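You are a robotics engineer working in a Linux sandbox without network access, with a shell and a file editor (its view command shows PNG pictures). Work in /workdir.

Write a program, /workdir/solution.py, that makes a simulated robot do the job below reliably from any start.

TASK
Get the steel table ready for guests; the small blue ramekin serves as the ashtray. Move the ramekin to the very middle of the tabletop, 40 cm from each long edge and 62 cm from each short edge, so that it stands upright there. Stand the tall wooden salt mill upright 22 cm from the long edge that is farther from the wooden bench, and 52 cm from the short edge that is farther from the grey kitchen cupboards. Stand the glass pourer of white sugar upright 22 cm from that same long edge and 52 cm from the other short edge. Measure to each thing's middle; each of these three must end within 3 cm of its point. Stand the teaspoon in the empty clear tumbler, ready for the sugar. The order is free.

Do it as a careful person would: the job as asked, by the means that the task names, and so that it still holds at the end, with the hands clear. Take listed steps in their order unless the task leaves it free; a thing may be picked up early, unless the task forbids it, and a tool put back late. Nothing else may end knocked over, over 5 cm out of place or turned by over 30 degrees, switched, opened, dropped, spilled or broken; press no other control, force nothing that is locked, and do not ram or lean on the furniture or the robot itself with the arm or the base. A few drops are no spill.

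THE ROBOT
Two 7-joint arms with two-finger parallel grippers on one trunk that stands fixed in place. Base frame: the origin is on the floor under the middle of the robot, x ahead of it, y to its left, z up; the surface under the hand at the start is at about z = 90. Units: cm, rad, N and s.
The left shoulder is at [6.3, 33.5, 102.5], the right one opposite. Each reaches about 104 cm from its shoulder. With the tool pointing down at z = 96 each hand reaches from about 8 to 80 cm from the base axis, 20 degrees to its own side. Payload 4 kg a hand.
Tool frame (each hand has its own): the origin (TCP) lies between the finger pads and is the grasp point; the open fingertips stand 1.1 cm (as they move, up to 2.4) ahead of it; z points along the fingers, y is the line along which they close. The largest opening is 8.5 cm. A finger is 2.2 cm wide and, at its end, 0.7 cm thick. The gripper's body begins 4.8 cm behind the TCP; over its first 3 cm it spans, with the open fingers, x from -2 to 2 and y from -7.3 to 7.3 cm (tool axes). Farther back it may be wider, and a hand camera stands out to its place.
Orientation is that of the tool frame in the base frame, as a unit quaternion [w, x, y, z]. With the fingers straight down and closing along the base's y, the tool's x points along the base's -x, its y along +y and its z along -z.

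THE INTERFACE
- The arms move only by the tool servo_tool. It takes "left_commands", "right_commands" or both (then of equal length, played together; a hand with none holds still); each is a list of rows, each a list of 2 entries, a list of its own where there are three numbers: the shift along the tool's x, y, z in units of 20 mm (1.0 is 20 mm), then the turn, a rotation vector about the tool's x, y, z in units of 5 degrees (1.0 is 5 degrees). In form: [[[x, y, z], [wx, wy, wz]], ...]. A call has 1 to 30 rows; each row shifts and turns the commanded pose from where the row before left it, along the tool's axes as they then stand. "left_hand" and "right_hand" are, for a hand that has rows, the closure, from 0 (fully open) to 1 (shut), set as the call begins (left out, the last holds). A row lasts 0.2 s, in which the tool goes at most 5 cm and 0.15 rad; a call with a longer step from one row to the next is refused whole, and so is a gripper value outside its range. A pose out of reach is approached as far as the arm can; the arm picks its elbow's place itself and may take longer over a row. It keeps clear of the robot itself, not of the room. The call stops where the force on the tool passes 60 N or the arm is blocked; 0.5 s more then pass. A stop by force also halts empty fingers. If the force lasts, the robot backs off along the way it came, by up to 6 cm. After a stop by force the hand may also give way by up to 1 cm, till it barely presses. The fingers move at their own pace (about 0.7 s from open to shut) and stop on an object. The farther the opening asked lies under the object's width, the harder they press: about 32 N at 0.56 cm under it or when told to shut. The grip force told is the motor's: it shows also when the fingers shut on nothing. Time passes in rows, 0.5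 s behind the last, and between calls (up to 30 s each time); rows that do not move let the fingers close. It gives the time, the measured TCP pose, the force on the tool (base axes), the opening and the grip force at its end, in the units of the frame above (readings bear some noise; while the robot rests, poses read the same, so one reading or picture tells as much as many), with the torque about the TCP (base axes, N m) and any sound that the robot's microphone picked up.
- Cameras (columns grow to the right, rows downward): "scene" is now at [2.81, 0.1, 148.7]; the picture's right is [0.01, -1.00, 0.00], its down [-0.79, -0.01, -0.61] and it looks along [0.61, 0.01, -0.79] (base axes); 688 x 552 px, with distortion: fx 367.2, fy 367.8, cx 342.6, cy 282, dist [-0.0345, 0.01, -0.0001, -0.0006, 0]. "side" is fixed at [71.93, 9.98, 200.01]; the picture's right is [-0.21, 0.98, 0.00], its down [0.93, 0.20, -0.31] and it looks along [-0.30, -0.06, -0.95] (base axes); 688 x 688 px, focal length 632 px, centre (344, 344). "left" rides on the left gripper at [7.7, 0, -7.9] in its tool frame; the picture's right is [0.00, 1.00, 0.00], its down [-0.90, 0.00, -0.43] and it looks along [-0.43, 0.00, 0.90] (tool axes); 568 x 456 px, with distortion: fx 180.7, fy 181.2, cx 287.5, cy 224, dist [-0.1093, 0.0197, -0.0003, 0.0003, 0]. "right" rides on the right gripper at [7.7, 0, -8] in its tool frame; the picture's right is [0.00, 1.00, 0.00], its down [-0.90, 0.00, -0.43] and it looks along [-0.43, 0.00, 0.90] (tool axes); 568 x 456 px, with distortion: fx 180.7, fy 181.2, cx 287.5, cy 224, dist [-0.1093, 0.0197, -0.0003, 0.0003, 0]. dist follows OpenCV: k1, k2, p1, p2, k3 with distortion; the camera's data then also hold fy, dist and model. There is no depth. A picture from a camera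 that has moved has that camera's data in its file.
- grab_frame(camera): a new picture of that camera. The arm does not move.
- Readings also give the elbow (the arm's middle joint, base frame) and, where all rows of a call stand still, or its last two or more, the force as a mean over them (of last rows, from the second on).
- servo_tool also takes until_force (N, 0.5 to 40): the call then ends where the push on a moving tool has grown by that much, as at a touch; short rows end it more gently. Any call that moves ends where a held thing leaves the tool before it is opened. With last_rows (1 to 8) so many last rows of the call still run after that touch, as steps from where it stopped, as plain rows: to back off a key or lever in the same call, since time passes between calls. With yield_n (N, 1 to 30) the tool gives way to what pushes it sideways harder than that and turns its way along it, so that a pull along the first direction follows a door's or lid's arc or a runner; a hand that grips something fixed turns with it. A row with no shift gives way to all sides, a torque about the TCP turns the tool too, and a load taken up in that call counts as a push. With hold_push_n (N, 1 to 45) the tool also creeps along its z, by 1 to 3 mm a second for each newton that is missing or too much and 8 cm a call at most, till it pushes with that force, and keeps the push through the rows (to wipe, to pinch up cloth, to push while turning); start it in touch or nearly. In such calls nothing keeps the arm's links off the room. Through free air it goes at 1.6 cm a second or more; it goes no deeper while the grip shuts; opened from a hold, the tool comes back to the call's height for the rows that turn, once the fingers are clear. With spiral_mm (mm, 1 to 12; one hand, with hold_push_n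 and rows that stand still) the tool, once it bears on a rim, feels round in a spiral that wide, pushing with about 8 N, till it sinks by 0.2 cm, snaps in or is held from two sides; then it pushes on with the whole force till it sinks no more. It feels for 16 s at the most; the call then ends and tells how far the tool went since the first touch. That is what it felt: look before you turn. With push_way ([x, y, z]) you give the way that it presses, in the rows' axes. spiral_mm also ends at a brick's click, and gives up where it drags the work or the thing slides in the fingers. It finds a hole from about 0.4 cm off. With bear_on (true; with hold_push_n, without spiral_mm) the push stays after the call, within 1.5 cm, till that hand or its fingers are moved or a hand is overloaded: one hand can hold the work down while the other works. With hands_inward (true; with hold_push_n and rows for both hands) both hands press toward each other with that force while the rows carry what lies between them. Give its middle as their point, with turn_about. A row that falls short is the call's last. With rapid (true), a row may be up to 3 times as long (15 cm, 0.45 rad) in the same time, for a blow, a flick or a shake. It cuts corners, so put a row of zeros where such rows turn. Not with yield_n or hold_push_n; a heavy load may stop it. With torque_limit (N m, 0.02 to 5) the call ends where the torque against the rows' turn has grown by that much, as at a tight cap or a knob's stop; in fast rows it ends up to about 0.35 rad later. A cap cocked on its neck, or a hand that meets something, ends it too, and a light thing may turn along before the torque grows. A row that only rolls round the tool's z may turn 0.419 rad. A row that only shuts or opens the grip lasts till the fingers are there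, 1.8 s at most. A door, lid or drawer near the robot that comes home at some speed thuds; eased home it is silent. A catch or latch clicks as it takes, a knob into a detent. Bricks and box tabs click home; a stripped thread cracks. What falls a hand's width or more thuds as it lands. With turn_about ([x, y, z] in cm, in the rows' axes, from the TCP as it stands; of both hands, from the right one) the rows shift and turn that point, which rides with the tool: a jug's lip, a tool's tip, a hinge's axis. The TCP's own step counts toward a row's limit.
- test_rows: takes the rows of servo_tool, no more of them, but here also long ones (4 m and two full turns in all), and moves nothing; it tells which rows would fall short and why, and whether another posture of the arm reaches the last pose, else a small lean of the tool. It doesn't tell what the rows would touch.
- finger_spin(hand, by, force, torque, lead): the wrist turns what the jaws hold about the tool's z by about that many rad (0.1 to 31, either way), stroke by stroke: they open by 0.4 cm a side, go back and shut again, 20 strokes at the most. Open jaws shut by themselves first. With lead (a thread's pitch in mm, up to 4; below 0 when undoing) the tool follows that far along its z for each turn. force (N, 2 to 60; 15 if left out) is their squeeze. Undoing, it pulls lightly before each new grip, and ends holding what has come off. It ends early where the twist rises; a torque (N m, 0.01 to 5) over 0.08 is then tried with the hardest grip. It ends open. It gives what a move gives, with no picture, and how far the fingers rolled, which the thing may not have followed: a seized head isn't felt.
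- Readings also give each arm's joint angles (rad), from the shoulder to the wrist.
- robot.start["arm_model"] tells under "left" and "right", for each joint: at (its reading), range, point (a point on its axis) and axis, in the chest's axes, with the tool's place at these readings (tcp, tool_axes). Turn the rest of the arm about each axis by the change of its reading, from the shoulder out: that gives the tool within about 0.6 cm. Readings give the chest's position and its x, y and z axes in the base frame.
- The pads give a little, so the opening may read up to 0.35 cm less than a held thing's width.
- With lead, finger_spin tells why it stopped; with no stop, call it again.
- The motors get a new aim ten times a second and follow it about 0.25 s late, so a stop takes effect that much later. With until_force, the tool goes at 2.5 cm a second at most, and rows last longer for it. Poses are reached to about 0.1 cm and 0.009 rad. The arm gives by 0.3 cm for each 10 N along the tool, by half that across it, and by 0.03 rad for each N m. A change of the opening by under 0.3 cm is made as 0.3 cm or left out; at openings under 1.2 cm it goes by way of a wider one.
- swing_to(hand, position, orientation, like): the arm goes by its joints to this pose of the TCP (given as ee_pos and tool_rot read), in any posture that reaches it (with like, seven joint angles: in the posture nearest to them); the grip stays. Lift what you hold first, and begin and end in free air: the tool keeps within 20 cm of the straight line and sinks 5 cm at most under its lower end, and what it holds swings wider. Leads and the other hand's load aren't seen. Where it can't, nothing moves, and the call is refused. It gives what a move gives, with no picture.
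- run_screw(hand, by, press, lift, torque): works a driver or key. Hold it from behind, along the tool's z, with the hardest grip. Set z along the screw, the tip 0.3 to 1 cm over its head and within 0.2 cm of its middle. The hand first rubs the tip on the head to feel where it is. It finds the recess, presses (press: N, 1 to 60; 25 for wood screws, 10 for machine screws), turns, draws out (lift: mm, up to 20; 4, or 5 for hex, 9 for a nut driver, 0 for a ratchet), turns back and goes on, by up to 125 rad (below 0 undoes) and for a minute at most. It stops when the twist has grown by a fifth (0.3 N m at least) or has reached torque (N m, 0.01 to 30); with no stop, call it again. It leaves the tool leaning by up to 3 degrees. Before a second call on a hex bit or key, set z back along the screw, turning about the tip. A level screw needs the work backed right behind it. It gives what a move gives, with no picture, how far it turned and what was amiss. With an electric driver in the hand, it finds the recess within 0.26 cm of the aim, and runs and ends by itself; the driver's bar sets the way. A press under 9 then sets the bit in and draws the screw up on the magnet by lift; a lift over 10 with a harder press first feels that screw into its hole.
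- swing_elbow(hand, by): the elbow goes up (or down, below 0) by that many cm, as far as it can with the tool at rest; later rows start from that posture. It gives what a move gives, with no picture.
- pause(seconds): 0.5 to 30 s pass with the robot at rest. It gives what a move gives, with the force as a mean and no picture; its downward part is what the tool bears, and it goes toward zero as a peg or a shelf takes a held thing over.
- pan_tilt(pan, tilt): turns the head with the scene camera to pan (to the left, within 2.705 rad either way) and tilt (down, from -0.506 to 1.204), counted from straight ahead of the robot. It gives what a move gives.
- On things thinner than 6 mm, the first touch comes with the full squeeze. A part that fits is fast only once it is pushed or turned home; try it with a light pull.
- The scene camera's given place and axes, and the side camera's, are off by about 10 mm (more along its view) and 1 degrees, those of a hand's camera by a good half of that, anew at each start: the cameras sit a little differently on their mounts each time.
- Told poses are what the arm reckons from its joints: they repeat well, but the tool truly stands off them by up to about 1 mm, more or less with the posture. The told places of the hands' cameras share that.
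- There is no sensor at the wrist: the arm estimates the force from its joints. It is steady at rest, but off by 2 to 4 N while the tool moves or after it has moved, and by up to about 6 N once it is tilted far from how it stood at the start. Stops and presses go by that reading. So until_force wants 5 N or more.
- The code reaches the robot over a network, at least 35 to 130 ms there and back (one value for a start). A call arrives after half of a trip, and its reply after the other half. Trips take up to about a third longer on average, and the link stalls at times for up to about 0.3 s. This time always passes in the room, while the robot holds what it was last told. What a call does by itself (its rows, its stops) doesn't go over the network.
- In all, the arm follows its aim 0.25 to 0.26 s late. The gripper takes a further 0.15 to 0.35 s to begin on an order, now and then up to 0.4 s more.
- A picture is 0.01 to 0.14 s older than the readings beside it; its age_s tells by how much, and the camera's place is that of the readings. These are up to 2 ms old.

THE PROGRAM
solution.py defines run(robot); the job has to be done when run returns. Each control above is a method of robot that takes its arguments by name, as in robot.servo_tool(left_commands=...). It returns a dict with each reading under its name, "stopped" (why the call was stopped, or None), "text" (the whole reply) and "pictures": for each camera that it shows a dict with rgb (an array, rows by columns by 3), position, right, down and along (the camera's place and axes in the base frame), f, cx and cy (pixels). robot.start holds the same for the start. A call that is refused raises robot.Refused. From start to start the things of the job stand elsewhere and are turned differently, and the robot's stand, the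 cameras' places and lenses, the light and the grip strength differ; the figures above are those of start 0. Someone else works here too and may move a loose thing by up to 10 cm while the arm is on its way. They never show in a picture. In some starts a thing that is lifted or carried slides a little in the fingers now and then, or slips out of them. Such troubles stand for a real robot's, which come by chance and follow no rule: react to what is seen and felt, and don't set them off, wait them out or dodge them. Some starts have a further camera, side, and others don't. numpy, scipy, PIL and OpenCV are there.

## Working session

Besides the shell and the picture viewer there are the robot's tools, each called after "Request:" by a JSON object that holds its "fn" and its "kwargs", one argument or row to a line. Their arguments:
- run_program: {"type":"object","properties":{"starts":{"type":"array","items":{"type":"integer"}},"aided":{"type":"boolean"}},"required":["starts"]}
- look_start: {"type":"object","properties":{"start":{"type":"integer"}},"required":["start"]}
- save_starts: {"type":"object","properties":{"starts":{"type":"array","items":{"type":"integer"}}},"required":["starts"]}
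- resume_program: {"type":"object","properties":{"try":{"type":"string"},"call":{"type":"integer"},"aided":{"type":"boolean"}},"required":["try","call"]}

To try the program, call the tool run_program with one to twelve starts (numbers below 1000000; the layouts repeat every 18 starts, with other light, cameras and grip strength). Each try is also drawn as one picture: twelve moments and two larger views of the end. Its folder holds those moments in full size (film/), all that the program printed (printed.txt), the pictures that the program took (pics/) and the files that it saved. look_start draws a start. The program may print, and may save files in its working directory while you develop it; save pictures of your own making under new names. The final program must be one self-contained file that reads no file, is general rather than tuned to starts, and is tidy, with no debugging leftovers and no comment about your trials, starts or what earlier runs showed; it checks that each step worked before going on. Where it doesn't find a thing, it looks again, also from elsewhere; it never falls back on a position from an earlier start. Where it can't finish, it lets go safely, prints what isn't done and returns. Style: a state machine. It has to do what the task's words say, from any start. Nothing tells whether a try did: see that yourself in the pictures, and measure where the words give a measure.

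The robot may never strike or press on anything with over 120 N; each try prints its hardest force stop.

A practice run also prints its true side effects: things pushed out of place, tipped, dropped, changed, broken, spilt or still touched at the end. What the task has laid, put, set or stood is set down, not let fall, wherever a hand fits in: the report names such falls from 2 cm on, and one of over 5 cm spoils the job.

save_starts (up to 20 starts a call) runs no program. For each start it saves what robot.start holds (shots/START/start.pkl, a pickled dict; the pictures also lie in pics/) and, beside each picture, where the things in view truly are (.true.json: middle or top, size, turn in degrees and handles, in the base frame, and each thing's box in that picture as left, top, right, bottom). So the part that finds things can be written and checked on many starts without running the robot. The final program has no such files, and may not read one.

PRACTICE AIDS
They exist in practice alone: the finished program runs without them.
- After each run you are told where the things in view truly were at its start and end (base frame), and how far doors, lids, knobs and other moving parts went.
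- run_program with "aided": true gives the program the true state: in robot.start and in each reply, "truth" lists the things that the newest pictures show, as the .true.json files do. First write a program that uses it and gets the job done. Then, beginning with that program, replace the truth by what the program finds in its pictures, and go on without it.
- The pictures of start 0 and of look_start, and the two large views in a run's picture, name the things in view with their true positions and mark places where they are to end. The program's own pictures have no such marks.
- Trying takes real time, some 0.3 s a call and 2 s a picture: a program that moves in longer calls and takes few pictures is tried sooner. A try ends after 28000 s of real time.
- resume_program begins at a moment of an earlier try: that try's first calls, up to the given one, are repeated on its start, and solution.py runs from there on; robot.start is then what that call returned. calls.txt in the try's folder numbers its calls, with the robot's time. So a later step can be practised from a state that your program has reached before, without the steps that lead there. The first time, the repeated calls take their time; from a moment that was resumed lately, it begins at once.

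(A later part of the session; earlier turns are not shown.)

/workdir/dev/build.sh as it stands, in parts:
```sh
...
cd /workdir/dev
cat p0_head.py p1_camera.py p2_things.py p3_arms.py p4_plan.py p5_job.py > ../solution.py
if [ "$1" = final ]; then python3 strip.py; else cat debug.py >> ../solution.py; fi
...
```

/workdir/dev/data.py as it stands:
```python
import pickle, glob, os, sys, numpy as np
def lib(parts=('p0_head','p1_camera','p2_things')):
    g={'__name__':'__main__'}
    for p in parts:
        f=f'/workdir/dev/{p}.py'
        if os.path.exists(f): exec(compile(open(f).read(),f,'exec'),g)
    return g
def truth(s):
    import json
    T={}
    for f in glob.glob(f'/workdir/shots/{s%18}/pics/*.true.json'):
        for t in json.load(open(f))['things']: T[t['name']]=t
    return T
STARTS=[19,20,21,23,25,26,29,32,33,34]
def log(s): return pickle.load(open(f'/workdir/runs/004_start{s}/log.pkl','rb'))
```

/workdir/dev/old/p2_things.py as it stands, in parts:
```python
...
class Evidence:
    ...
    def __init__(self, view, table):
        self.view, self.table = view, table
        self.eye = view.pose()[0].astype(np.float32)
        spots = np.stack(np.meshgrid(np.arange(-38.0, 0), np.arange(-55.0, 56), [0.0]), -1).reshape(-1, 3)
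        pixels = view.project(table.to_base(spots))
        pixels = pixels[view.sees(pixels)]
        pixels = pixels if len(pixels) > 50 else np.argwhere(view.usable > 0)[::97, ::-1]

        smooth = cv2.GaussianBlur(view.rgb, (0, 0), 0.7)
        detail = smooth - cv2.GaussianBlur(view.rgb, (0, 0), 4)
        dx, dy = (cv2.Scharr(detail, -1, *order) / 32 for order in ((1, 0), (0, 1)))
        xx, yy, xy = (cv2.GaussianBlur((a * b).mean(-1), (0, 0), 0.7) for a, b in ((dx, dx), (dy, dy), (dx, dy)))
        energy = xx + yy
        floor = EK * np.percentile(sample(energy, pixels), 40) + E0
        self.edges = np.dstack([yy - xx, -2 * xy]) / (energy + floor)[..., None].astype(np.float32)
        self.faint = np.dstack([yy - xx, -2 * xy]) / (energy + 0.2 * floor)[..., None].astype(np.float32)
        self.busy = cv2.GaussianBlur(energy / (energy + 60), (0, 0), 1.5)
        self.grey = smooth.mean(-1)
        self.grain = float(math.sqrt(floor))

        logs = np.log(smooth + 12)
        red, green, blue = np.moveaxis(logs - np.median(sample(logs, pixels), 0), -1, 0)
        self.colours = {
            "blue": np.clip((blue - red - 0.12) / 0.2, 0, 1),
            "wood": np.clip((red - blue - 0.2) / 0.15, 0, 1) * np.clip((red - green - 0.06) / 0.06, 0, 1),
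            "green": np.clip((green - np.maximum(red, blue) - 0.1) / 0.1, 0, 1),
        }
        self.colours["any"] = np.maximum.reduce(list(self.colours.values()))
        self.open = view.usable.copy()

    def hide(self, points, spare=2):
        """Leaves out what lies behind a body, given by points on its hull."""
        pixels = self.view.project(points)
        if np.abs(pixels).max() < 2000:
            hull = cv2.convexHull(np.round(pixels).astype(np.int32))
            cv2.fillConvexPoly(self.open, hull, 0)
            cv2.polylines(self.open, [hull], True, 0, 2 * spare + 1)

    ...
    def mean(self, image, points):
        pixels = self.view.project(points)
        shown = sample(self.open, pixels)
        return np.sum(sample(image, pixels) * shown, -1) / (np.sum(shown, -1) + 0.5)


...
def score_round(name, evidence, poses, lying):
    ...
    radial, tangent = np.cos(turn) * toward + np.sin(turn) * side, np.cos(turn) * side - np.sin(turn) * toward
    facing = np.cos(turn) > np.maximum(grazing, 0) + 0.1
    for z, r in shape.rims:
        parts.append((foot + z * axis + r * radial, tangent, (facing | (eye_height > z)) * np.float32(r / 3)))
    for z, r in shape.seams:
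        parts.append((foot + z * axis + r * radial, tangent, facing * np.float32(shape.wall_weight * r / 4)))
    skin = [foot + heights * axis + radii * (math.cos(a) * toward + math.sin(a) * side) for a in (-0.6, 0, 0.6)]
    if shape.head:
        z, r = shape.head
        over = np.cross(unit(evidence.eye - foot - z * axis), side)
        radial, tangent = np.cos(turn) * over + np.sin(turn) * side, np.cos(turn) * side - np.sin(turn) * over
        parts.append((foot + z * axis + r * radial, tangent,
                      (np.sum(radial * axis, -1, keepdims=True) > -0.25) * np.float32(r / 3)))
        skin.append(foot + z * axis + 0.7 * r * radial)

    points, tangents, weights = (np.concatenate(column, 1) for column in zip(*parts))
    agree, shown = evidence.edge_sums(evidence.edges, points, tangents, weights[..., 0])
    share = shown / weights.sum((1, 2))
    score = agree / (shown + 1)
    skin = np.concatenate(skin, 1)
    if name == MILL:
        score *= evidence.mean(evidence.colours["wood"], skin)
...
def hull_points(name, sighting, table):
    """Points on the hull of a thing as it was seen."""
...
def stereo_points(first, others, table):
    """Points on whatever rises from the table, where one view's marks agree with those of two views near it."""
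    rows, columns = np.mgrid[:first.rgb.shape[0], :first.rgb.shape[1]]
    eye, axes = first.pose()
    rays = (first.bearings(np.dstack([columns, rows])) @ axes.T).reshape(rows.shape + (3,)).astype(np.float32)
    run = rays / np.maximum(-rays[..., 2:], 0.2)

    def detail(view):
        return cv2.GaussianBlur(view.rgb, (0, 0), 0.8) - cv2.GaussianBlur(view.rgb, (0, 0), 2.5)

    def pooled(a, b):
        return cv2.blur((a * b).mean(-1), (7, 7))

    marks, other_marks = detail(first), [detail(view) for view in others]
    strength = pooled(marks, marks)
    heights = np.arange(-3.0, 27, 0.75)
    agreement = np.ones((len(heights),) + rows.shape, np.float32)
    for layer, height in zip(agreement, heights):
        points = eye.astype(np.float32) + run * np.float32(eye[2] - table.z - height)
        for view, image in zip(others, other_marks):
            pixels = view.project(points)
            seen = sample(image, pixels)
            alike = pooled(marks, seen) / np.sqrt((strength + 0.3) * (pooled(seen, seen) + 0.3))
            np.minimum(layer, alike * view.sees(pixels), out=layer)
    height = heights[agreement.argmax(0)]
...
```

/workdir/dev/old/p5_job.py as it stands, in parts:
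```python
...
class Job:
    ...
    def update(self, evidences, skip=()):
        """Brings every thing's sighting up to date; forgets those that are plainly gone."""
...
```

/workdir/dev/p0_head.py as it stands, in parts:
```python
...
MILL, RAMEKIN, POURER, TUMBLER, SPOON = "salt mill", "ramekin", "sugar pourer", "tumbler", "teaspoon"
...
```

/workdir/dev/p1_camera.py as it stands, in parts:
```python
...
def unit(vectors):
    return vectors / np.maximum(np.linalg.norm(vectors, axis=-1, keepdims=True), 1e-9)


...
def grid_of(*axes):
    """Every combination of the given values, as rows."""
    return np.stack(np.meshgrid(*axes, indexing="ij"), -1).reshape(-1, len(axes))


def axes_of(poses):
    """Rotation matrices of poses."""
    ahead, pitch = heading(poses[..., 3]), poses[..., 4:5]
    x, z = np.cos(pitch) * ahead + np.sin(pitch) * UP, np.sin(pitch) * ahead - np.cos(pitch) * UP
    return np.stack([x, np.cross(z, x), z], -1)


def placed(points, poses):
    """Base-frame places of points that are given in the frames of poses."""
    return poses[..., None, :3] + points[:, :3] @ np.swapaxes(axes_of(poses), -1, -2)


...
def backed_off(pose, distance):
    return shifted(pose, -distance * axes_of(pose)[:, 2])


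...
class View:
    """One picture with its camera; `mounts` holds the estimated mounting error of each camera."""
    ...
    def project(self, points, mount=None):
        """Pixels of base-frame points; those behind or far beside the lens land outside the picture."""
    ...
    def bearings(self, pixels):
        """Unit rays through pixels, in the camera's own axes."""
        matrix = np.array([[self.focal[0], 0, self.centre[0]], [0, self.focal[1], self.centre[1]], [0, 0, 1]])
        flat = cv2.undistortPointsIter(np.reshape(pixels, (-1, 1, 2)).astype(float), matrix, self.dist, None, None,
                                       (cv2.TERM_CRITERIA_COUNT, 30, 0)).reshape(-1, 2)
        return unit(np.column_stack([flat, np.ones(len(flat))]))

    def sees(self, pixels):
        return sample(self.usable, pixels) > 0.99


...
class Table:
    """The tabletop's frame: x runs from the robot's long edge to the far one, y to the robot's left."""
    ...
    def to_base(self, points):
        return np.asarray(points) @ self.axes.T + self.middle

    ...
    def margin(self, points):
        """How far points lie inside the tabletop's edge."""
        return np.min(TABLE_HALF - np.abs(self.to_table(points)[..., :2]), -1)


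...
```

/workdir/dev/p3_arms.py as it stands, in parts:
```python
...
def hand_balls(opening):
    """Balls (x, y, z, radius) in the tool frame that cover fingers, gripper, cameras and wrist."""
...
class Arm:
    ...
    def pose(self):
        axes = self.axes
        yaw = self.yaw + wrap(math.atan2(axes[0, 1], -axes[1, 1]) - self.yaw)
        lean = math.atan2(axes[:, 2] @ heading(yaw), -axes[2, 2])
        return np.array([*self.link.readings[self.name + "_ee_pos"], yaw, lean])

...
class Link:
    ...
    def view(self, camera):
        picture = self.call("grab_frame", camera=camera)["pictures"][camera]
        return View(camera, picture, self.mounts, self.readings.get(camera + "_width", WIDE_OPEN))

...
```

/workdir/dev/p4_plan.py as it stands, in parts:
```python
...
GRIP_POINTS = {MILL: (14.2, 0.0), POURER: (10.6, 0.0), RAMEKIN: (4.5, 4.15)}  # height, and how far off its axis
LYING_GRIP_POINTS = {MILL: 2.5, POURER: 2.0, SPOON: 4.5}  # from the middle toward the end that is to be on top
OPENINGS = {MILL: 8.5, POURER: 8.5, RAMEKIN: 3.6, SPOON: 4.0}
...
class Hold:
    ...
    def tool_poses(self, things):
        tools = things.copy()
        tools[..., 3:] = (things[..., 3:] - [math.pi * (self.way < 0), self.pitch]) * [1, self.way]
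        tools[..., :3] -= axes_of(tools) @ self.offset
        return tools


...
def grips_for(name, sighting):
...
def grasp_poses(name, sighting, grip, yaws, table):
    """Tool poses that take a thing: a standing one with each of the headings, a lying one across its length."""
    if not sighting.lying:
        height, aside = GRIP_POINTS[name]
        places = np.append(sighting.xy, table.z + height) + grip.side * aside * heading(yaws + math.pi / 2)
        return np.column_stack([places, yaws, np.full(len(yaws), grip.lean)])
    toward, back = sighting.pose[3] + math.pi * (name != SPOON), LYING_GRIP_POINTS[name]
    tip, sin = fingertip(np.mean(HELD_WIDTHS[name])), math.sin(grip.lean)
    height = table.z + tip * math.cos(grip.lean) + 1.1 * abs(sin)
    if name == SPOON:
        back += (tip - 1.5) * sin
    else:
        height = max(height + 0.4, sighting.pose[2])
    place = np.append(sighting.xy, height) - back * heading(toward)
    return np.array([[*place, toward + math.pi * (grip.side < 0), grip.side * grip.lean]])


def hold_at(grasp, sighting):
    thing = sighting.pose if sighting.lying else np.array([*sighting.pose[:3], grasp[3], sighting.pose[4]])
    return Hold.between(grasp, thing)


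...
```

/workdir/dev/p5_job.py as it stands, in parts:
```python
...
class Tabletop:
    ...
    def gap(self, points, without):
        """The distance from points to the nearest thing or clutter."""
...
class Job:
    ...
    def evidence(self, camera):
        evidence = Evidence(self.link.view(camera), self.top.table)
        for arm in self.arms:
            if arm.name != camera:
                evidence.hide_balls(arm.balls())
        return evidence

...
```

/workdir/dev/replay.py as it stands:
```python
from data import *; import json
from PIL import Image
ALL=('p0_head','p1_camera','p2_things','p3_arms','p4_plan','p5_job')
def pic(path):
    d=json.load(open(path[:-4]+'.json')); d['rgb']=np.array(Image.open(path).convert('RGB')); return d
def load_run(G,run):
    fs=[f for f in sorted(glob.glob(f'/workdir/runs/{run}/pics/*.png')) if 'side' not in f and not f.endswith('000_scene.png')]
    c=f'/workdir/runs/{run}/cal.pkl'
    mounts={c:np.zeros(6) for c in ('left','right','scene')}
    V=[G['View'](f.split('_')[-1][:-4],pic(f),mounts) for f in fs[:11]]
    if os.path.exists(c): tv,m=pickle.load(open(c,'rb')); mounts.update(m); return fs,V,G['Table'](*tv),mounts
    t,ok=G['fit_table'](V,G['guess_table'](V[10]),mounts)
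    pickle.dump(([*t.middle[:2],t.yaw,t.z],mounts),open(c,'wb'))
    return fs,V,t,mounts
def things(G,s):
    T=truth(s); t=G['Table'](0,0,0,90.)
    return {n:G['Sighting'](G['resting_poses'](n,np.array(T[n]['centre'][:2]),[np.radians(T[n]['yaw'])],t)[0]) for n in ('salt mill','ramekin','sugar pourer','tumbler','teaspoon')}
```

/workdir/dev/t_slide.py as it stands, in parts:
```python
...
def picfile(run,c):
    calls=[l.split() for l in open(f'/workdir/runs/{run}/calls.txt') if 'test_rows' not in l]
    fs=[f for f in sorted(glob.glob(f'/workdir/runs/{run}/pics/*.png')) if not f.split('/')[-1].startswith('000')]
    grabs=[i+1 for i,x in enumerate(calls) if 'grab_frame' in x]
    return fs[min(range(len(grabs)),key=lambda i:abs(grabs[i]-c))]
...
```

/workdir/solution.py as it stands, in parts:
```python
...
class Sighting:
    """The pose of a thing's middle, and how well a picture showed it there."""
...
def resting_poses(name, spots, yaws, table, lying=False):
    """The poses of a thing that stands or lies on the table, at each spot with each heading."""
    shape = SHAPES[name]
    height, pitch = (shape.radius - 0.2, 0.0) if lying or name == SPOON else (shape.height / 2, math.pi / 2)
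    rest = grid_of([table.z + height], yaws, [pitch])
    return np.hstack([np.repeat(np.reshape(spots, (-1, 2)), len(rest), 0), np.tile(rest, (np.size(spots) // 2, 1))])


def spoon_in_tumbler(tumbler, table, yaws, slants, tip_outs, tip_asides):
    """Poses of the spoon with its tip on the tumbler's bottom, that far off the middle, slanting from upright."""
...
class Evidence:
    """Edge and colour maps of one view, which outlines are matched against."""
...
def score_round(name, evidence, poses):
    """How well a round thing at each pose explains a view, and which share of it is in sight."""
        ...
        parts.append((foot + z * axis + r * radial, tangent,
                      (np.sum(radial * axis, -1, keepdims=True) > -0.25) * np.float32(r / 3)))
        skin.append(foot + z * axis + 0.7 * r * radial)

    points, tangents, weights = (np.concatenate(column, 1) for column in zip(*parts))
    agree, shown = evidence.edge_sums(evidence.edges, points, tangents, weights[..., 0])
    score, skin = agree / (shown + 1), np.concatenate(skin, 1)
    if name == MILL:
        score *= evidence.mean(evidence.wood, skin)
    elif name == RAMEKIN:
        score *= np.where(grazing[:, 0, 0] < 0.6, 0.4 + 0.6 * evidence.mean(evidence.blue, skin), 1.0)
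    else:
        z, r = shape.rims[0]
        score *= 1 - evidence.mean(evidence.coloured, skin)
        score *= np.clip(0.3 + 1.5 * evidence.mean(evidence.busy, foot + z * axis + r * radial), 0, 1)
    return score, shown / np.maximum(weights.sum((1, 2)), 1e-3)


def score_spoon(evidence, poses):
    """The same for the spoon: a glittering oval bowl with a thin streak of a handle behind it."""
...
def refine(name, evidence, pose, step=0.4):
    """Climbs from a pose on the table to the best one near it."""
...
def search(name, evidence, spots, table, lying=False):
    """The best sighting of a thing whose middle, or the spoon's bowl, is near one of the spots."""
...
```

View /tmp/a.png

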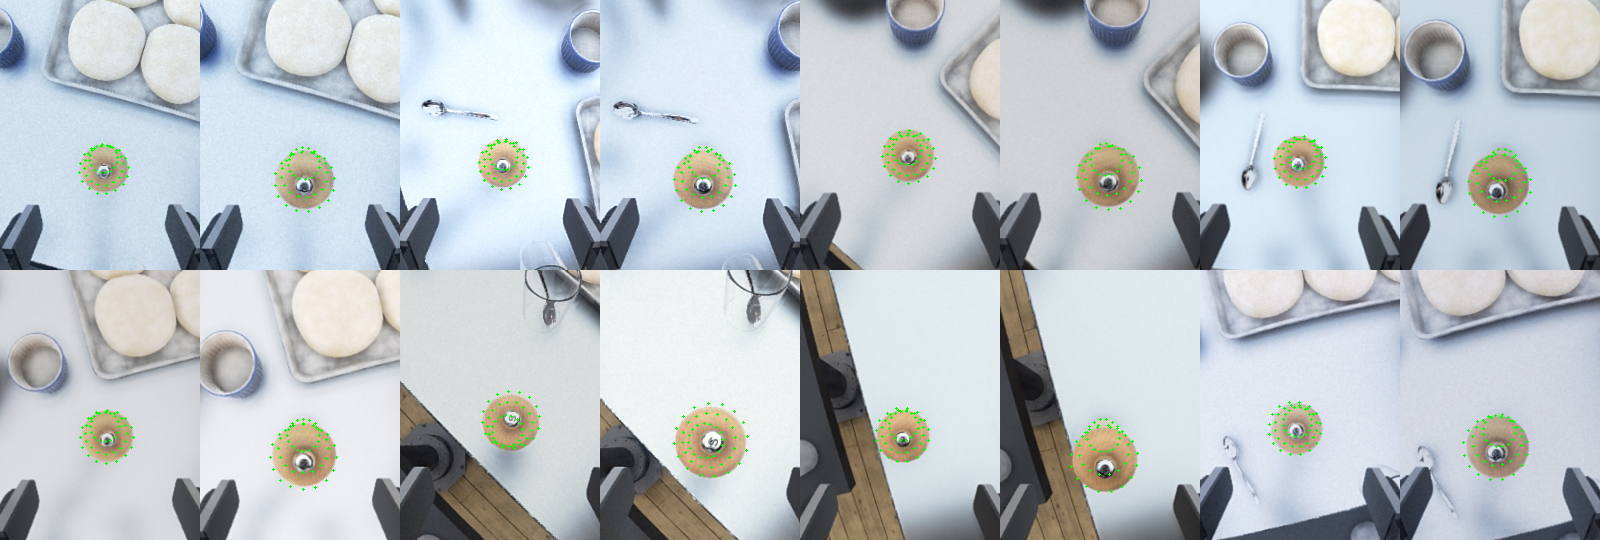

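```bash
cd /workdir/dev; python3 - <<'EOF'
s=open('p2_things.py').read()
old=s[s.index("        z, r = shape.head\n"):s.index("        radial, tangent = np.cos(turn) * over")]
new='''        z, r = shape.head
        to_head = foot + z * axis - evidence.eye
        over = np.cross(side, unit(to_head))
        for points, _, weight in parts:
            weight *= np.linalg.norm(np.cross(to_head, unit(points - evidence.eye)), axis=-1, keepdims=True) > r + 0.2
'''
s=s.replace(old,new)
open('p2_things.py','w').write(s)
EOF
python3 t_aim.py "salt mill" 007_start{36..47};  python3 t_aim.py "sugar pourer" 007_start{36..47}; python3 t_aim.py "ramekin" 007_start{36..47}
```

```text
36 ['right', 'lean', '20'] (54.2 -23.1 s0.40) s0.43 raw0.43 sh1.00 d[-0.3  -0.05] | (54.1 -23.0 s0.39) s0.40 raw0.40 sh1.00 d[-0.35 -0.05]
37 ['right', 'lean', '20'] (46.2 -9.5 s0.76) s0.77 raw0.77 sh1.00 d[-0.15  0.1 ] | (46.1 -9.9 s0.51) s0.54 raw0.54 sh1.00 d[-0.25 -0.25]
38 ['right', 'lean', '20'] (58.7 -13.8 s0.82) s0.83 raw0.83 sh1.00 d[0.05 0.2 ] | (58.5 -14.1 s0.57) s0.59 raw0.59 sh1.00 d[-0.15 -0.1 ]
39 ['right', 'lean', '20'] (59.3 -13.6 s0.88) s0.88 raw0.88 sh1.00 d[0.05 0.25] | (58.7 -13.6 s0.54) s0.55 raw0.55 sh1.00 d[-0.45  0.25]
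40 ['left', 'lean', '20'] (57.6 -3.0 s0.71) s0.71 raw0.71 sh1.00 d[-0.1  -0.05] | (57.2 -2.9 s0.49) s0.49 raw0.49 sh1.00 d[-0.5   0.05]
41 ['right', 'lean', '28'] (42.5 -25.8 s0.83) s0.83 raw0.83 sh1.00 d[-0.1  -0.05] | (42.5 -25.8 s0.78) s0.78 raw0.78 sh1.00 d[-0.1  -0.05]
42 ['right', 'lean', '20'] (36.0 -31.8 s0.86) s0.87 raw0.87 sh1.00 d[ 0.   -0.15] | (35.9 -32.4 s0.42) s0.40 raw0.40 sh1.00 d[-0.15 -0.75]
43 ['right', 'lean', '20'] (43.8 -22.6 s0.64) s0.65 raw0.65 sh1.00 d[-0.1 -0.1] | (43.5 -22.4 s0.44) s0.46 raw0.46 sh1.00 d[-0.4   0.05]
44 ['right', 'lean', '28'] (30.0 -20.6 s0.80) s0.81 raw0.81 sh1.00 d[0.   0.05] | (30.0 -20.6 s0.80) s0.81 raw0.81 sh1.00 d[0.  0.1]
45 ['right', 'lean', '20'] (53.3 -14.5 s0.87) s0.87 raw0.87 sh1.00 d[-0.2  0.2] | (53.3 -15.0 s0.56) s0.58 raw0.58 sh1.00 d[-0.15 -0.25]
46 ['left', 'lean', '20'] (33.1 -8.7 s0.79) s0.80 raw0.80 sh1.00 d[ 0.05 -0.05] | (33.1 -8.6 s0.66) s0.67 raw0.67 sh1.00 d[0.   0.05]
47 ['left', 'lean', '20'] (37.9 -17.1 s0.52) s0.51 raw0.51 sh1.00 d[0.05 0.05] | None s0.27 raw0.27 sh1.00 d[-0.25  0.4 ]
36 ['left', 'lean', '20'] (38.0 43.0 s0.90) s0.90 raw0.90 sh1.00 d[ 0.05 -0.1 ] | (38.1 43.1 s0.80) s0.81 raw0.81 sh1.00 d[0.1 0. ]
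37 False 
38 ['left', 'lean', '28'] (51.4 36.9 s0.79) s0.79 raw0.79 sh1.00 d[0.15 0.05] | (51.3 36.7 s0.92) s0.93 raw0.93 sh1.00 d[ 0.05 -0.05]
39 ['right', 'lean', '20'] (40.2 19.3 s0.87) s0.86 raw0.86 sh1.00 d[0.1  0.25] | (40.1 19.5 s0.75) s0.75 raw0.75 sh1.00 d[0.05 0.4 ]
40 ['left', 'lean', '20'] (38.5 36.7 s0.92) s0.92 raw0.92 sh1.00 d[ 0.05 -0.05] | (38.7 36.5 s0.75) s0.76 raw0.76 sh1.00 d[ 0.25 -0.2 ]
41 ['left', 'lean', '28'] (59.1 25.0 s0.68) s0.67 raw0.67 sh1.00 d[-0.2  -0.35] | (59.1 25.3 s0.60) s0.59 raw0.59 sh1.00 d[-0.2  -0.25]
42 ['left', 'lean', '28'] (49.6 19.9 s0.76) s0.77 raw0.77 sh1.00 d[-0.05 -0.1 ] | (49.6 19.9 s0.89) s0.89 raw0.89 sh1.00 d[ 0.   -0.05]
43 ['right', 'lean', '28'] (35.2 30.0 s0.88) s0.88 raw0.88 sh1.00 d[-0.2  -0.05] | (35.3 29.9 s0.92) s0.92 raw0.92 sh1.00 d[-0.1  -0.05]
44 ['left', 'lean', '20'] (33.2 37.9 s0.91) s0.91 raw0.91 sh1.00 d[0.25 0.  ] | (33.2 37.9 s0.83) s0.83 raw0.83 sh0.96 d[ 0.3  -0.05]
45 ['left', 'lean', '20'] (41.7 32.1 s0.90) s0.90 raw0.90 sh1.00 d[0.05 0.05] | (41.8 32.1 s0.77) s0.77 raw0.77 sh1.00 d[0.1  0.05]
46 ['left', 'lean', '20'] (46.5 39.1 s0.90) s0.90 raw0.90 sh1.00 d[ 0.15 -0.05] | (46.5 39.1 s0.85) s0.85 raw0.85 sh1.00 d[0.2 0. ]
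47 ['right', 'lean', '20'] (32.6 26.9 s0.88) s0.87 raw0.87 sh1.00 d[0.   0.15] | (32.4 26.8 s0.80) s0.78 raw0.78 sh1.00 d[-0.15  0.05]
36 ['right', 'lean', '20'] (52.3 0.3 s0.90) s0.90 raw0.90 sh0.87 d[ 0.2  -0.05] | (52.3 0.4 s0.91) s0.79 raw0.79 sh0.75 d[0.2 0. ]
37 ['right', 'lean', '20'] (47.9 13.5 s0.93) s0.94 raw0.94 sh0.87 d[0.  0.2] | (47.9 13.5 s0.94) s0.85 raw0.85 sh0.79 d[-0.1  0.2]
38 ['right', 'lean', '28'] (58.6 6.0 s0.92) s0.92 raw0.92 sh0.87 d[0.  0.2] | None s0.04 raw0.04 sh0.79 d[1.45 0.3 ]
39 ['right', 'lean', '20'] (58.3 6.8 s0.94) s0.94 raw0.94 sh0.87 d[-0.05  0.15] | (58.3 6.7 s0.94) s0.76 raw0.76 sh0.73 d[ 0.2 -0.2]
40 ['left', 'lean', '20'] (48.9 21.6 s0.94) s0.94 raw0.94 sh0.83 d[ 0.05 -0.1 ] | (49.0 21.6 s0.93) s0.79 raw0.79 sh0.77 d[ 0.1  -0.05]
41 ['left', 'lean', '36'] (44.8 42.8 s0.93) s0.93 raw0.93 sh0.83 d[0.1 0.1] | (44.8 42.9 s0.93) s0.92 raw0.92 sh0.75 d[0.05 0.15]
42 ['right', 'lean', '28'] (35.8 22.4 s0.93) s0.94 raw0.94 sh0.83 d[-0.05 -0.15] | (35.9 22.4 s0.95) s0.87 raw0.87 sh0.75 d[-0.05 -0.2 ]
43 ['right', 'lean', '20'] (45.8 7.9 s0.90) s0.92 raw0.92 sh0.87 d[-0.15  0.  ] | (45.7 8.0 s0.92) s0.86 raw0.86 sh0.78 d[-0.1 -0.1]
44 ['left', 'lean', '12'] (41.7 24.4 s0.92) s0.92 raw0.92 sh0.84 d[ 0.2 -0.2] | (41.8 24.3 s0.92) s0.86 raw0.86 sh0.80 d[ 0.35 -0.3 ]
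45 ['right', 'lean', '12'] (39.6 18.2 s0.94) s0.95 raw0.95 sh0.83 d[-0.05  0.15] | (39.7 18.2 s0.95) s0.91 raw0.91 sh0.78 d[0.05 0.05]
46 ['right', 'lean', '20'] (50.6 18.1 s0.94) s0.94 raw0.94 sh0.83 d[-0.    0.25] | (50.8 17.9 s0.95) s0.89 raw0.89 sh0.75 d[-0.15  0.  ]
47 ['right', 'lean', '12'] (37.9 11.4 s0.85) s0.86 raw0.86 sh0.87 d[0.   0.15] | None s0.05 raw0.05 sh0.78 d[ 0.45 -1.15]
```

```bash
cd /workdir/dev; cat > /tmp/t3.py <<'EOF'
import sys; sys.path.insert(0,'/workdir/dev')
from replay import *; from t_slide import picfile; import re
G=lib(ALL); G['debug']=lambda *a:None; globals().update(G)
np.set_printoptions(precision=2,suppress=True,linewidth=250)
name=MILL; ims=[]
for run in ['007_start%d'%s for s in (36,47,42,43,39)]:
    fs,V,t,m=load_run(G,run); on=False; T=things(G,int(run.split('start')[1]))
    for l in open(f'/workdir/runs/{run}/log.txt'):
        if 'PLAN '+name in l: on=True
        if on and re.search(r'seen '+name[:3]+r'(None|\([^)]*\))\s*$',l):
            f=picfile(run,int(l.split()[1][1:])); e=Evidence(View(f.split('_')[-1][:-4],pic(f),m),t)
            u=e.view.project(T[name].pose[None,:3]+[0,0,6.3])[0]; x,y=int(u[0]),int(u[1]); sl=np.s_[y-45:y+45,x-45:x+45]
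            ims.append(np.vstack([cv2.resize(a,(150,150)) for a in (cv2.imread(f)[sl],np.dstack([e.wood[sl]*255]*3).astype(np.uint8),np.dstack([np.linalg.norm(e.edges[sl],axis=-1)*255]*3).astype(np.uint8))]))
            w=e.wood.copy(); e.wood[:]=1; print(run,refine(name,e,T[name].pose).score, e.view.rgb[y,x+14], e.view.rgb[y,x+40])
        if on and ' shut ' in l: break
cv2.imwrite('/tmp/a.png',np.hstack(ims))
EOF
python3 /tmp/t3.py
```

```text
007_start36 0.7586768865585327 [178. 161. 137.] [207. 223. 240.]
007_start36 0.7096989154815674 [146. 130. 112.] [212. 227. 244.]
007_start47 0.8049818873405457 [199. 172. 146.] [238. 240. 244.]
007_start47 0.7163290977478027 [156. 132. 114.] [218. 220. 224.]
007_start42 0.8745969533920288 [188. 151. 114.] [221. 230. 235.]
007_start42 0.7770900130271912 [173. 138. 102.] [216. 225. 230.]
007_start43 0.800478994846344 [172. 147. 128.] [221. 227. 239.]
007_start43 0.8034921884536743 [136. 117. 103.] [205. 212. 222.]
007_start39 0.8822206854820251 [185. 157. 126.] [217. 233. 247.]
007_start39 0.779264509677887 [138. 118.  94.] [198. 213. 225.]
```

View /tmp/a.png

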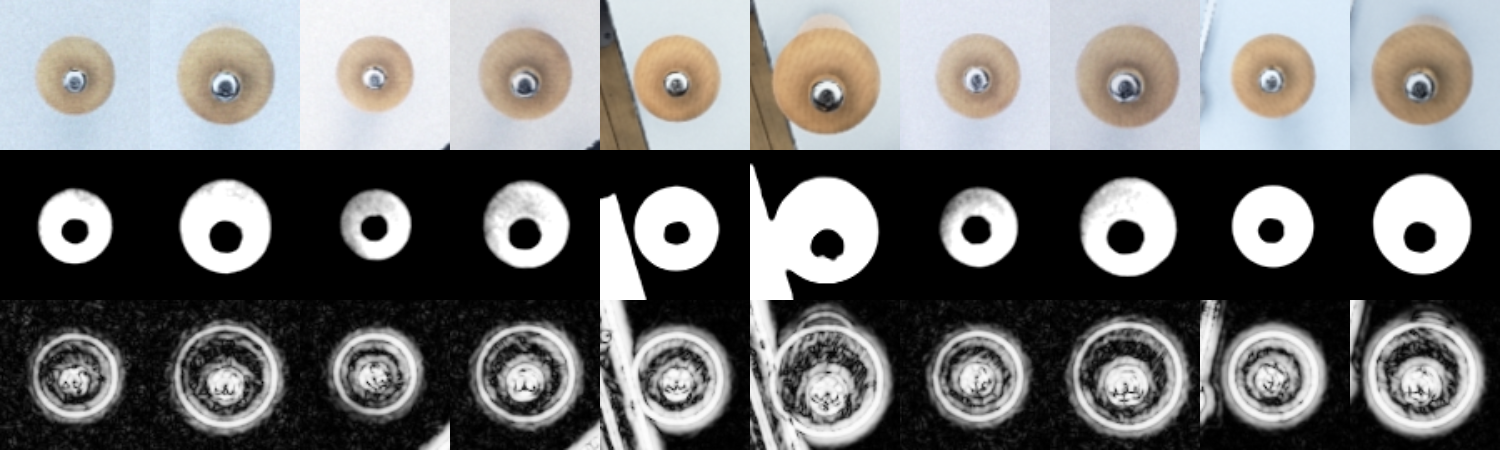

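```bash
cd /workdir/dev; python3 - <<'EOF'
s=open('p2_things.py').read()
old=s[s.index("        to_head = foot + z"):s.index("        radial, tangent = np.cos(turn) * over")]
s=s.replace(old,"        over = np.cross(unit(evidence.eye - foot - z * axis), side)\n")
s=s.replace("        score *= evidence.mean(evidence.wood, skin)\n","        score *= np.clip(2 * evidence.mean(evidence.wood, skin) - 0.2, 0, 1)\n")
s=s.replace("np.clip((red - blue - 0.2) / 0.15, 0, 1) * np.clip((red - green - 0.06) / 0.06, 0, 1)","np.clip((red - blue - 0.17) / 0.13, 0, 1) * np.clip((red - green - 0.05) / 0.06, 0, 1)")
open('p2_things.py','w').write(s)
EOF
python3 t_aim.py "salt mill" 007_start{36..47}
cat > t_round.py <<'EOF'
from replay import *
G=lib(ALL); G['debug']=lambda *a:None; globals().update(G)
np.set_printoptions(precision=2,suppress=True,linewidth=250)
name=sys.argv[1]; R=[]
for s in range(36,48):
    fs,V,t,m=load_run(G,f'007_start{s}'); T=things(G,s); p=T[name].pose; row=[]
    for v in (V[10],V[5],V[4]):
        e=Evidence(v,t); sp=t.to_base(grid_of(np.arange(-39.5,30,0.6),np.arange(-61.5,62,0.6),[1.0]))[:,:2]
        row+=[refine(name,e,p).score]; e.hide(hull_points(name,p)); row+=[search(name,e,sp,t).score]
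        if v is V[10]: row+=[search(name,e,sp[::2],t,True).score]
    R.append(row)
for k,r in zip(('scene true','scene false','lying false','right true','right false','left true','left false'),np.array(R).T): print(k,r)
EOF
time python3 t_round.py "salt mill"
```

```text
36 ['right', 'lean', '20'] (54.2 -23.1 s0.40) s0.74 raw0.74 sh1.00 d[0.05 0.1 ] | (54.1 -23.0 s0.39) s0.58 raw0.58 sh1.00 d[-0.05 -0.05]
37 ['right', 'lean', '20'] (46.2 -9.5 s0.76) s0.84 raw0.84 sh1.00 d[-0.15  0.2 ] | (46.1 -9.9 s0.51) s0.67 raw0.67 sh1.00 d[-0.2  0.1]
38 ['right', 'lean', '20'] (58.7 -13.8 s0.82) s0.84 raw0.84 sh1.00 d[0.05 0.2 ] | (58.5 -14.1 s0.57) s0.79 raw0.79 sh1.00 d[0.   0.15]
39 ['right', 'lean', '20'] (59.3 -13.6 s0.88) s0.89 raw0.89 sh1.00 d[0.05 0.2 ] | (58.7 -13.6 s0.54) s0.70 raw0.70 sh1.00 d[-0.05  0.2 ]
40 ['left', 'lean', '20'] (57.6 -3.0 s0.71) s0.86 raw0.86 sh1.00 d[0.05 0.  ] | (57.2 -2.9 s0.49) s0.63 raw0.63 sh1.00 d[-0.2  -0.05]
41 ['right', 'lean', '28'] (42.5 -25.8 s0.83) s0.84 raw0.84 sh1.00 d[-0.1  -0.05] | (42.5 -25.8 s0.78) s0.79 raw0.79 sh1.00 d[-0.1  -0.05]
42 ['right', 'lean', '20'] (36.0 -31.8 s0.86) s0.88 raw0.88 sh1.00 d[ 0.  -0.1] | (35.9 -32.4 s0.42) s0.58 raw0.58 sh1.00 d[ 0.1  -0.45]
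43 ['right', 'lean', '20'] (43.8 -22.6 s0.64) s0.81 raw0.81 sh1.00 d[-0.05 -0.1 ] | (43.5 -22.4 s0.44) s0.77 raw0.77 sh1.00 d[-0.05 -0.05]
44 ['right', 'lean', '28'] (30.0 -20.6 s0.80) s0.82 raw0.82 sh1.00 d[0.   0.05] | (30.0 -20.6 s0.80) s0.82 raw0.82 sh1.00 d[0.  0.1]
45 ['right', 'lean', '20'] (53.3 -14.5 s0.87) s0.88 raw0.88 sh1.00 d[-0.2  0.2] | (53.3 -15.0 s0.56) s0.69 raw0.69 sh1.00 d[-0.4  0. ]
46 ['left', 'lean', '20'] (33.1 -8.7 s0.79) s0.81 raw0.81 sh1.00 d[ 0.05 -0.05] | (33.1 -8.6 s0.66) s0.82 raw0.82 sh1.00 d[ 0.05 -0.05]
47 ['left', 'lean', '20'] (37.9 -17.1 s0.52) s0.81 raw0.81 sh1.00 d[0.15 0.  ] | None s0.49 raw0.49 sh1.00 d[0.05 0.45]
scene true [0.77 0.73 0.76 0.74 0.79 0.85 0.79 0.76 0.76 0.79 0.87 0.82]
scene false [0.18 0.18 0.17 0.24 0.29 0.22 0.13 0.19 0.17 0.32 0.26 0.16]
lying false [0.52 0.54 0.64 0.58 0.61 0.57 0.45 0.5  0.52 0.64 0.61 0.64]
right true [0.36 0.37 0.82 0.84 0.84 0.61 0.65 0.58 0.43 0.66 0.   0.16]
right false [0.38 0.42 0.37 0.39 0.49 0.37 0.38 0.26 0.38 0.42 0.33 0.24]
left true [0.8  0.77 0.81 0.78 0.79 0.86 0.76 0.76 0.62 0.73 0.1  0.78]
left false [0.49 0.23 0.55 0.28 0.38 0.38 0.55 0.43 0.37 0.24 0.42 0.38]
real	0m20.937s
user	0m21.831s
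sys	0m0.593s
```

```bash
cd /workdir/dev; python3 - <<'EOF'
s=open('p1_camera.py').read()
s=s.replace('''    def sees(self, pixels):
''','''    def rays(self, step=1):
        """Unit rays in the base frame through every step-th pixel."""
        rows, columns = np.mgrid[step // 2:self.rgb.shape[0]:step, step // 2:self.rgb.shape[1]:step]
        return (self.bearings(np.dstack([columns, rows])) @ self.pose()[1].T).reshape(rows.shape + (3,))

    def sees(self, pixels):
''')
open('p1_camera.py','w').write(s)
s=open('p2_things.py').read()
s=s.replace('''    rows, columns = np.mgrid[:first.rgb.shape[0], :first.rgb.shape[1]]
    eye, axes = first.pose()
    rays = (first.bearings(np.dstack([columns, rows])) @ axes.T).reshape(rows.shape + (3,)).astype(np.float32)
''','''    eye, rays = first.pose()[0], first.rays().astype(np.float32)
''').replace("np.ones((len(heights),) + rows.shape, np.float32)","np.ones((len(heights),) + strength.shape, np.float32)")
s=s.replace('''        self.open = view.usable.copy()
''','''        rays = view.rays(4)
        over_table = table.margin(self.eye + rays * (self.eye[2] - table.z) / np.maximum(-rays[..., 2:], 0.01)) > 0.5
        self.wood *= cv2.resize(np.where(over_table, 1, 0.45).astype(np.float32), red.shape[::-1])  # the floor is wood
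        self.open = view.usable.copy()
''')
open('p2_things.py','w').write(s)
EOF
python3 t_round.py "salt mill";  python3 t_aim.py "salt mill" 007_start{41,42,44,46}
```

```text
scene true [0.77 0.73 0.76 0.74 0.79 0.85 0.79 0.76 0.76 0.79 0.87 0.82]
scene false [0.   0.   0.   0.   0.   0.   0.13 0.   0.   0.   0.2  0.  ]
lying false [0.37 0.44 0.39 0.2  0.51 0.41 0.36 0.4  0.4  0.53 0.46 0.41]
right true [0.36 0.37 0.82 0.84 0.84 0.61 0.65 0.58 0.43 0.66 0.   0.16]
right false [0.18 0.27 0.21 0.28 0.27 0.26 0.25 0.14 0.22 0.22 0.19 0.  ]
left true [0.8  0.77 0.81 0.78 0.79 0.86 0.76 0.76 0.62 0.73 0.05 0.78]
left false [0.21 0.23 0.38 0.18 0.22 0.27 0.38 0.   0.23 0.12 0.24 0.24]
41 ['right', 'lean', '28'] (42.5 -25.8 s0.83) s0.84 raw0.84 sh1.00 d[-0.1  -0.05] | (42.5 -25.8 s0.78) s0.79 raw0.79 sh1.00 d[-0.1  -0.05]
42 ['right', 'lean', '20'] (36.0 -31.8 s0.86) s0.88 raw0.88 sh1.00 d[ 0.  -0.1] | (35.9 -32.4 s0.42) s0.58 raw0.58 sh1.00 d[ 0.1  -0.45]
44 ['right', 'lean', '28'] (30.0 -20.6 s0.80) s0.82 raw0.82 sh1.00 d[0.   0.05] | (30.0 -20.6 s0.80) s0.82 raw0.82 sh1.00 d[0.  0.1]
46 ['left', 'lean', '20'] (33.1 -8.7 s0.79) s0.81 raw0.81 sh1.00 d[ 0.05 -0.05] | (33.1 -8.6 s0.66) s0.82 raw0.82 sh1.00 d[ 0.05 -0.05]
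```

```bash
cd /workdir/dev; python3 - <<'EOF'
s=open('p4_plan.py').read()
s=s.replace("SPOON: 4.5}  # from","SPOON: 1.7}  # from").replace("back += (tip - 1.5) * sin","back += tip * sin")
open('p4_plan.py','w').write(s)
EOF
cat > /tmp/t4.py <<'EOF'
import sys; sys.path.insert(0,'/workdir/dev')
from replay import *
G=lib(ALL); G['debug']=lambda *a:None; globals().update(G)
fs,V,t,m=load_run(G,'007_start45'); d=pic(fs[1]); m={k:np.zeros(6) for k in m}
for name,lying in ((SPOON,True),(MILL,True),(MILL,False),(RAMEKIN,False),(POURER,False)):
  S=Sighting(resting_poses(name,np.array([45.,0]),[0.],t,lying)[0])
  for g in grips_for(name,S):
    gp=grasp_poses(name,S,g,np.zeros(1),t)[0]; out=[]
    for dist,op in ((9,8.5),(5.5,8.5),(5.5,OPENINGS[name])):
        p=backed_off(gp,dist); A=axes_of(p)
        d.update(position=p[:3]+A@[7.7,0,-7.9],right=A@[0,1,0],down=A@[-.9,0,-.43],along=A@[-.43,0,.9])
        e=Evidence(View('left',d,m,op),t)
        out.append((score_spoon(e,S.pose[None]) if name==SPOON else score_round(name,e,S.pose[None]))[1][0])
    print(name,lying,round(np.degrees(g.lean)),g.side,np.round(out,2))
EOF
python3 /tmp/t4.py
```

```text
teaspoon True -12 1 [1. 1. 1.]
teaspoon True -12 -1 [1.   1.   0.82]
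teaspoon True 0 1 [1. 1. 1.]
teaspoon True 0 -1 [1.   1.   0.97]
teaspoon True 12 1 [1. 1. 1.]
teaspoon True 12 -1 [1. 1. 1.]
teaspoon True 24 1 [1. 1. 1.]
teaspoon True 24 -1 [1. 1. 1.]
salt mill True 12 1 [1. 1. 1.]
salt mill True 12 -1 [1. 1. 1.]
salt mill True 24 1 [1. 1. 1.]
salt mill True 24 -1 [1. 1. 1.]
salt mill False 12 1 [1. 1. 1.]
salt mill False 20 1 [1. 1. 1.]
salt mill False 28 1 [1. 1. 1.]
salt mill False 36 1 [1. 1. 1.]
ramekin False 12 1 [0.87 0.81 0.75]
ramekin False 12 -1 [0.87 0.81 0.75]
ramekin False 20 1 [0.83 0.79 0.71]
ramekin False 20 -1 [0.83 0.79 0.71]
ramekin False 28 1 [0.86 0.78 0.73]
ramekin False 28 -1 [0.86 0.77 0.73]
ramekin False 36 1 [0.83 0.78 0.74]
ramekin False 36 -1 [0.83 0.78 0.74]
sugar pourer False 12 1 [1. 1. 1.]
sugar pourer False 20 1 [1. 1. 1.]
sugar pourer False 28 1 [1. 1. 1.]
sugar pourer False 36 1 [1. 1. 1.]
```

```bash
cd /workdir/dev; cat > /tmp/t5.py <<'EOF'
import sys; sys.path.insert(0,'/workdir/dev')
from replay import *
G=lib(ALL); G['debug']=lambda *a:None; globals().update(G)
t=Table(70,0,0,90.); S=Sighting(resting_poses(SPOON,np.array([45.,0]),[0.],t)[0]); TB=Sighting(resting_poses(TUMBLER,np.array([45.,-30]),[0.],t)[0])
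for g in grips_for(SPOON,S)[::2]:
    gp=grasp_poses(SPOON,S,g,np.zeros(1),t)[0]; h=hold_at(gp,S); out=[]
    for slant in (0.3,0.4,0.5,0.58):
        r=h.tool_poses(spoon_in_tumbler(TB,t,[0.],[slant],[4*np.tan(slant)],[0]))[0]; hand=hand_balls(2.4); up=0
        while True:
            c=placed(hand,r)+[0,0,up]; gap=np.hypot(np.linalg.norm(c[:,:2]-TB.xy,axis=1)-3.9,np.maximum(c[:,2]-99.25,0))-hand[:,3]
            if gap.min()>0.3: break
            up+=.1; k=gap.argmin()
        out.append('%.1f(b%d) p%.0f'%(up,k,np.degrees(r[4])))
    print(round(np.degrees(g.lean)),out)
EOF
python3 /tmp/t5.py
```

```text
-12 ['1.7(b4) p-85', '1.5(b4) p-79', '1.5(b4) p-73', '1.4(b5) p-69']
0 ['0.7(b4) p-73', '0.6(b4) p-67', '0.5(b5) p-61', '1.4(b0) p-57']
12 ['0.0(b0) p-61', '0.0(b0) p-55', '0.0(b0) p-49', '1.0(b0) p-45']
24 ['0.0(b0) p-49', '0.0(b0) p-43', '0.0(b0) p-37', '0.7(b0) p-33']
```

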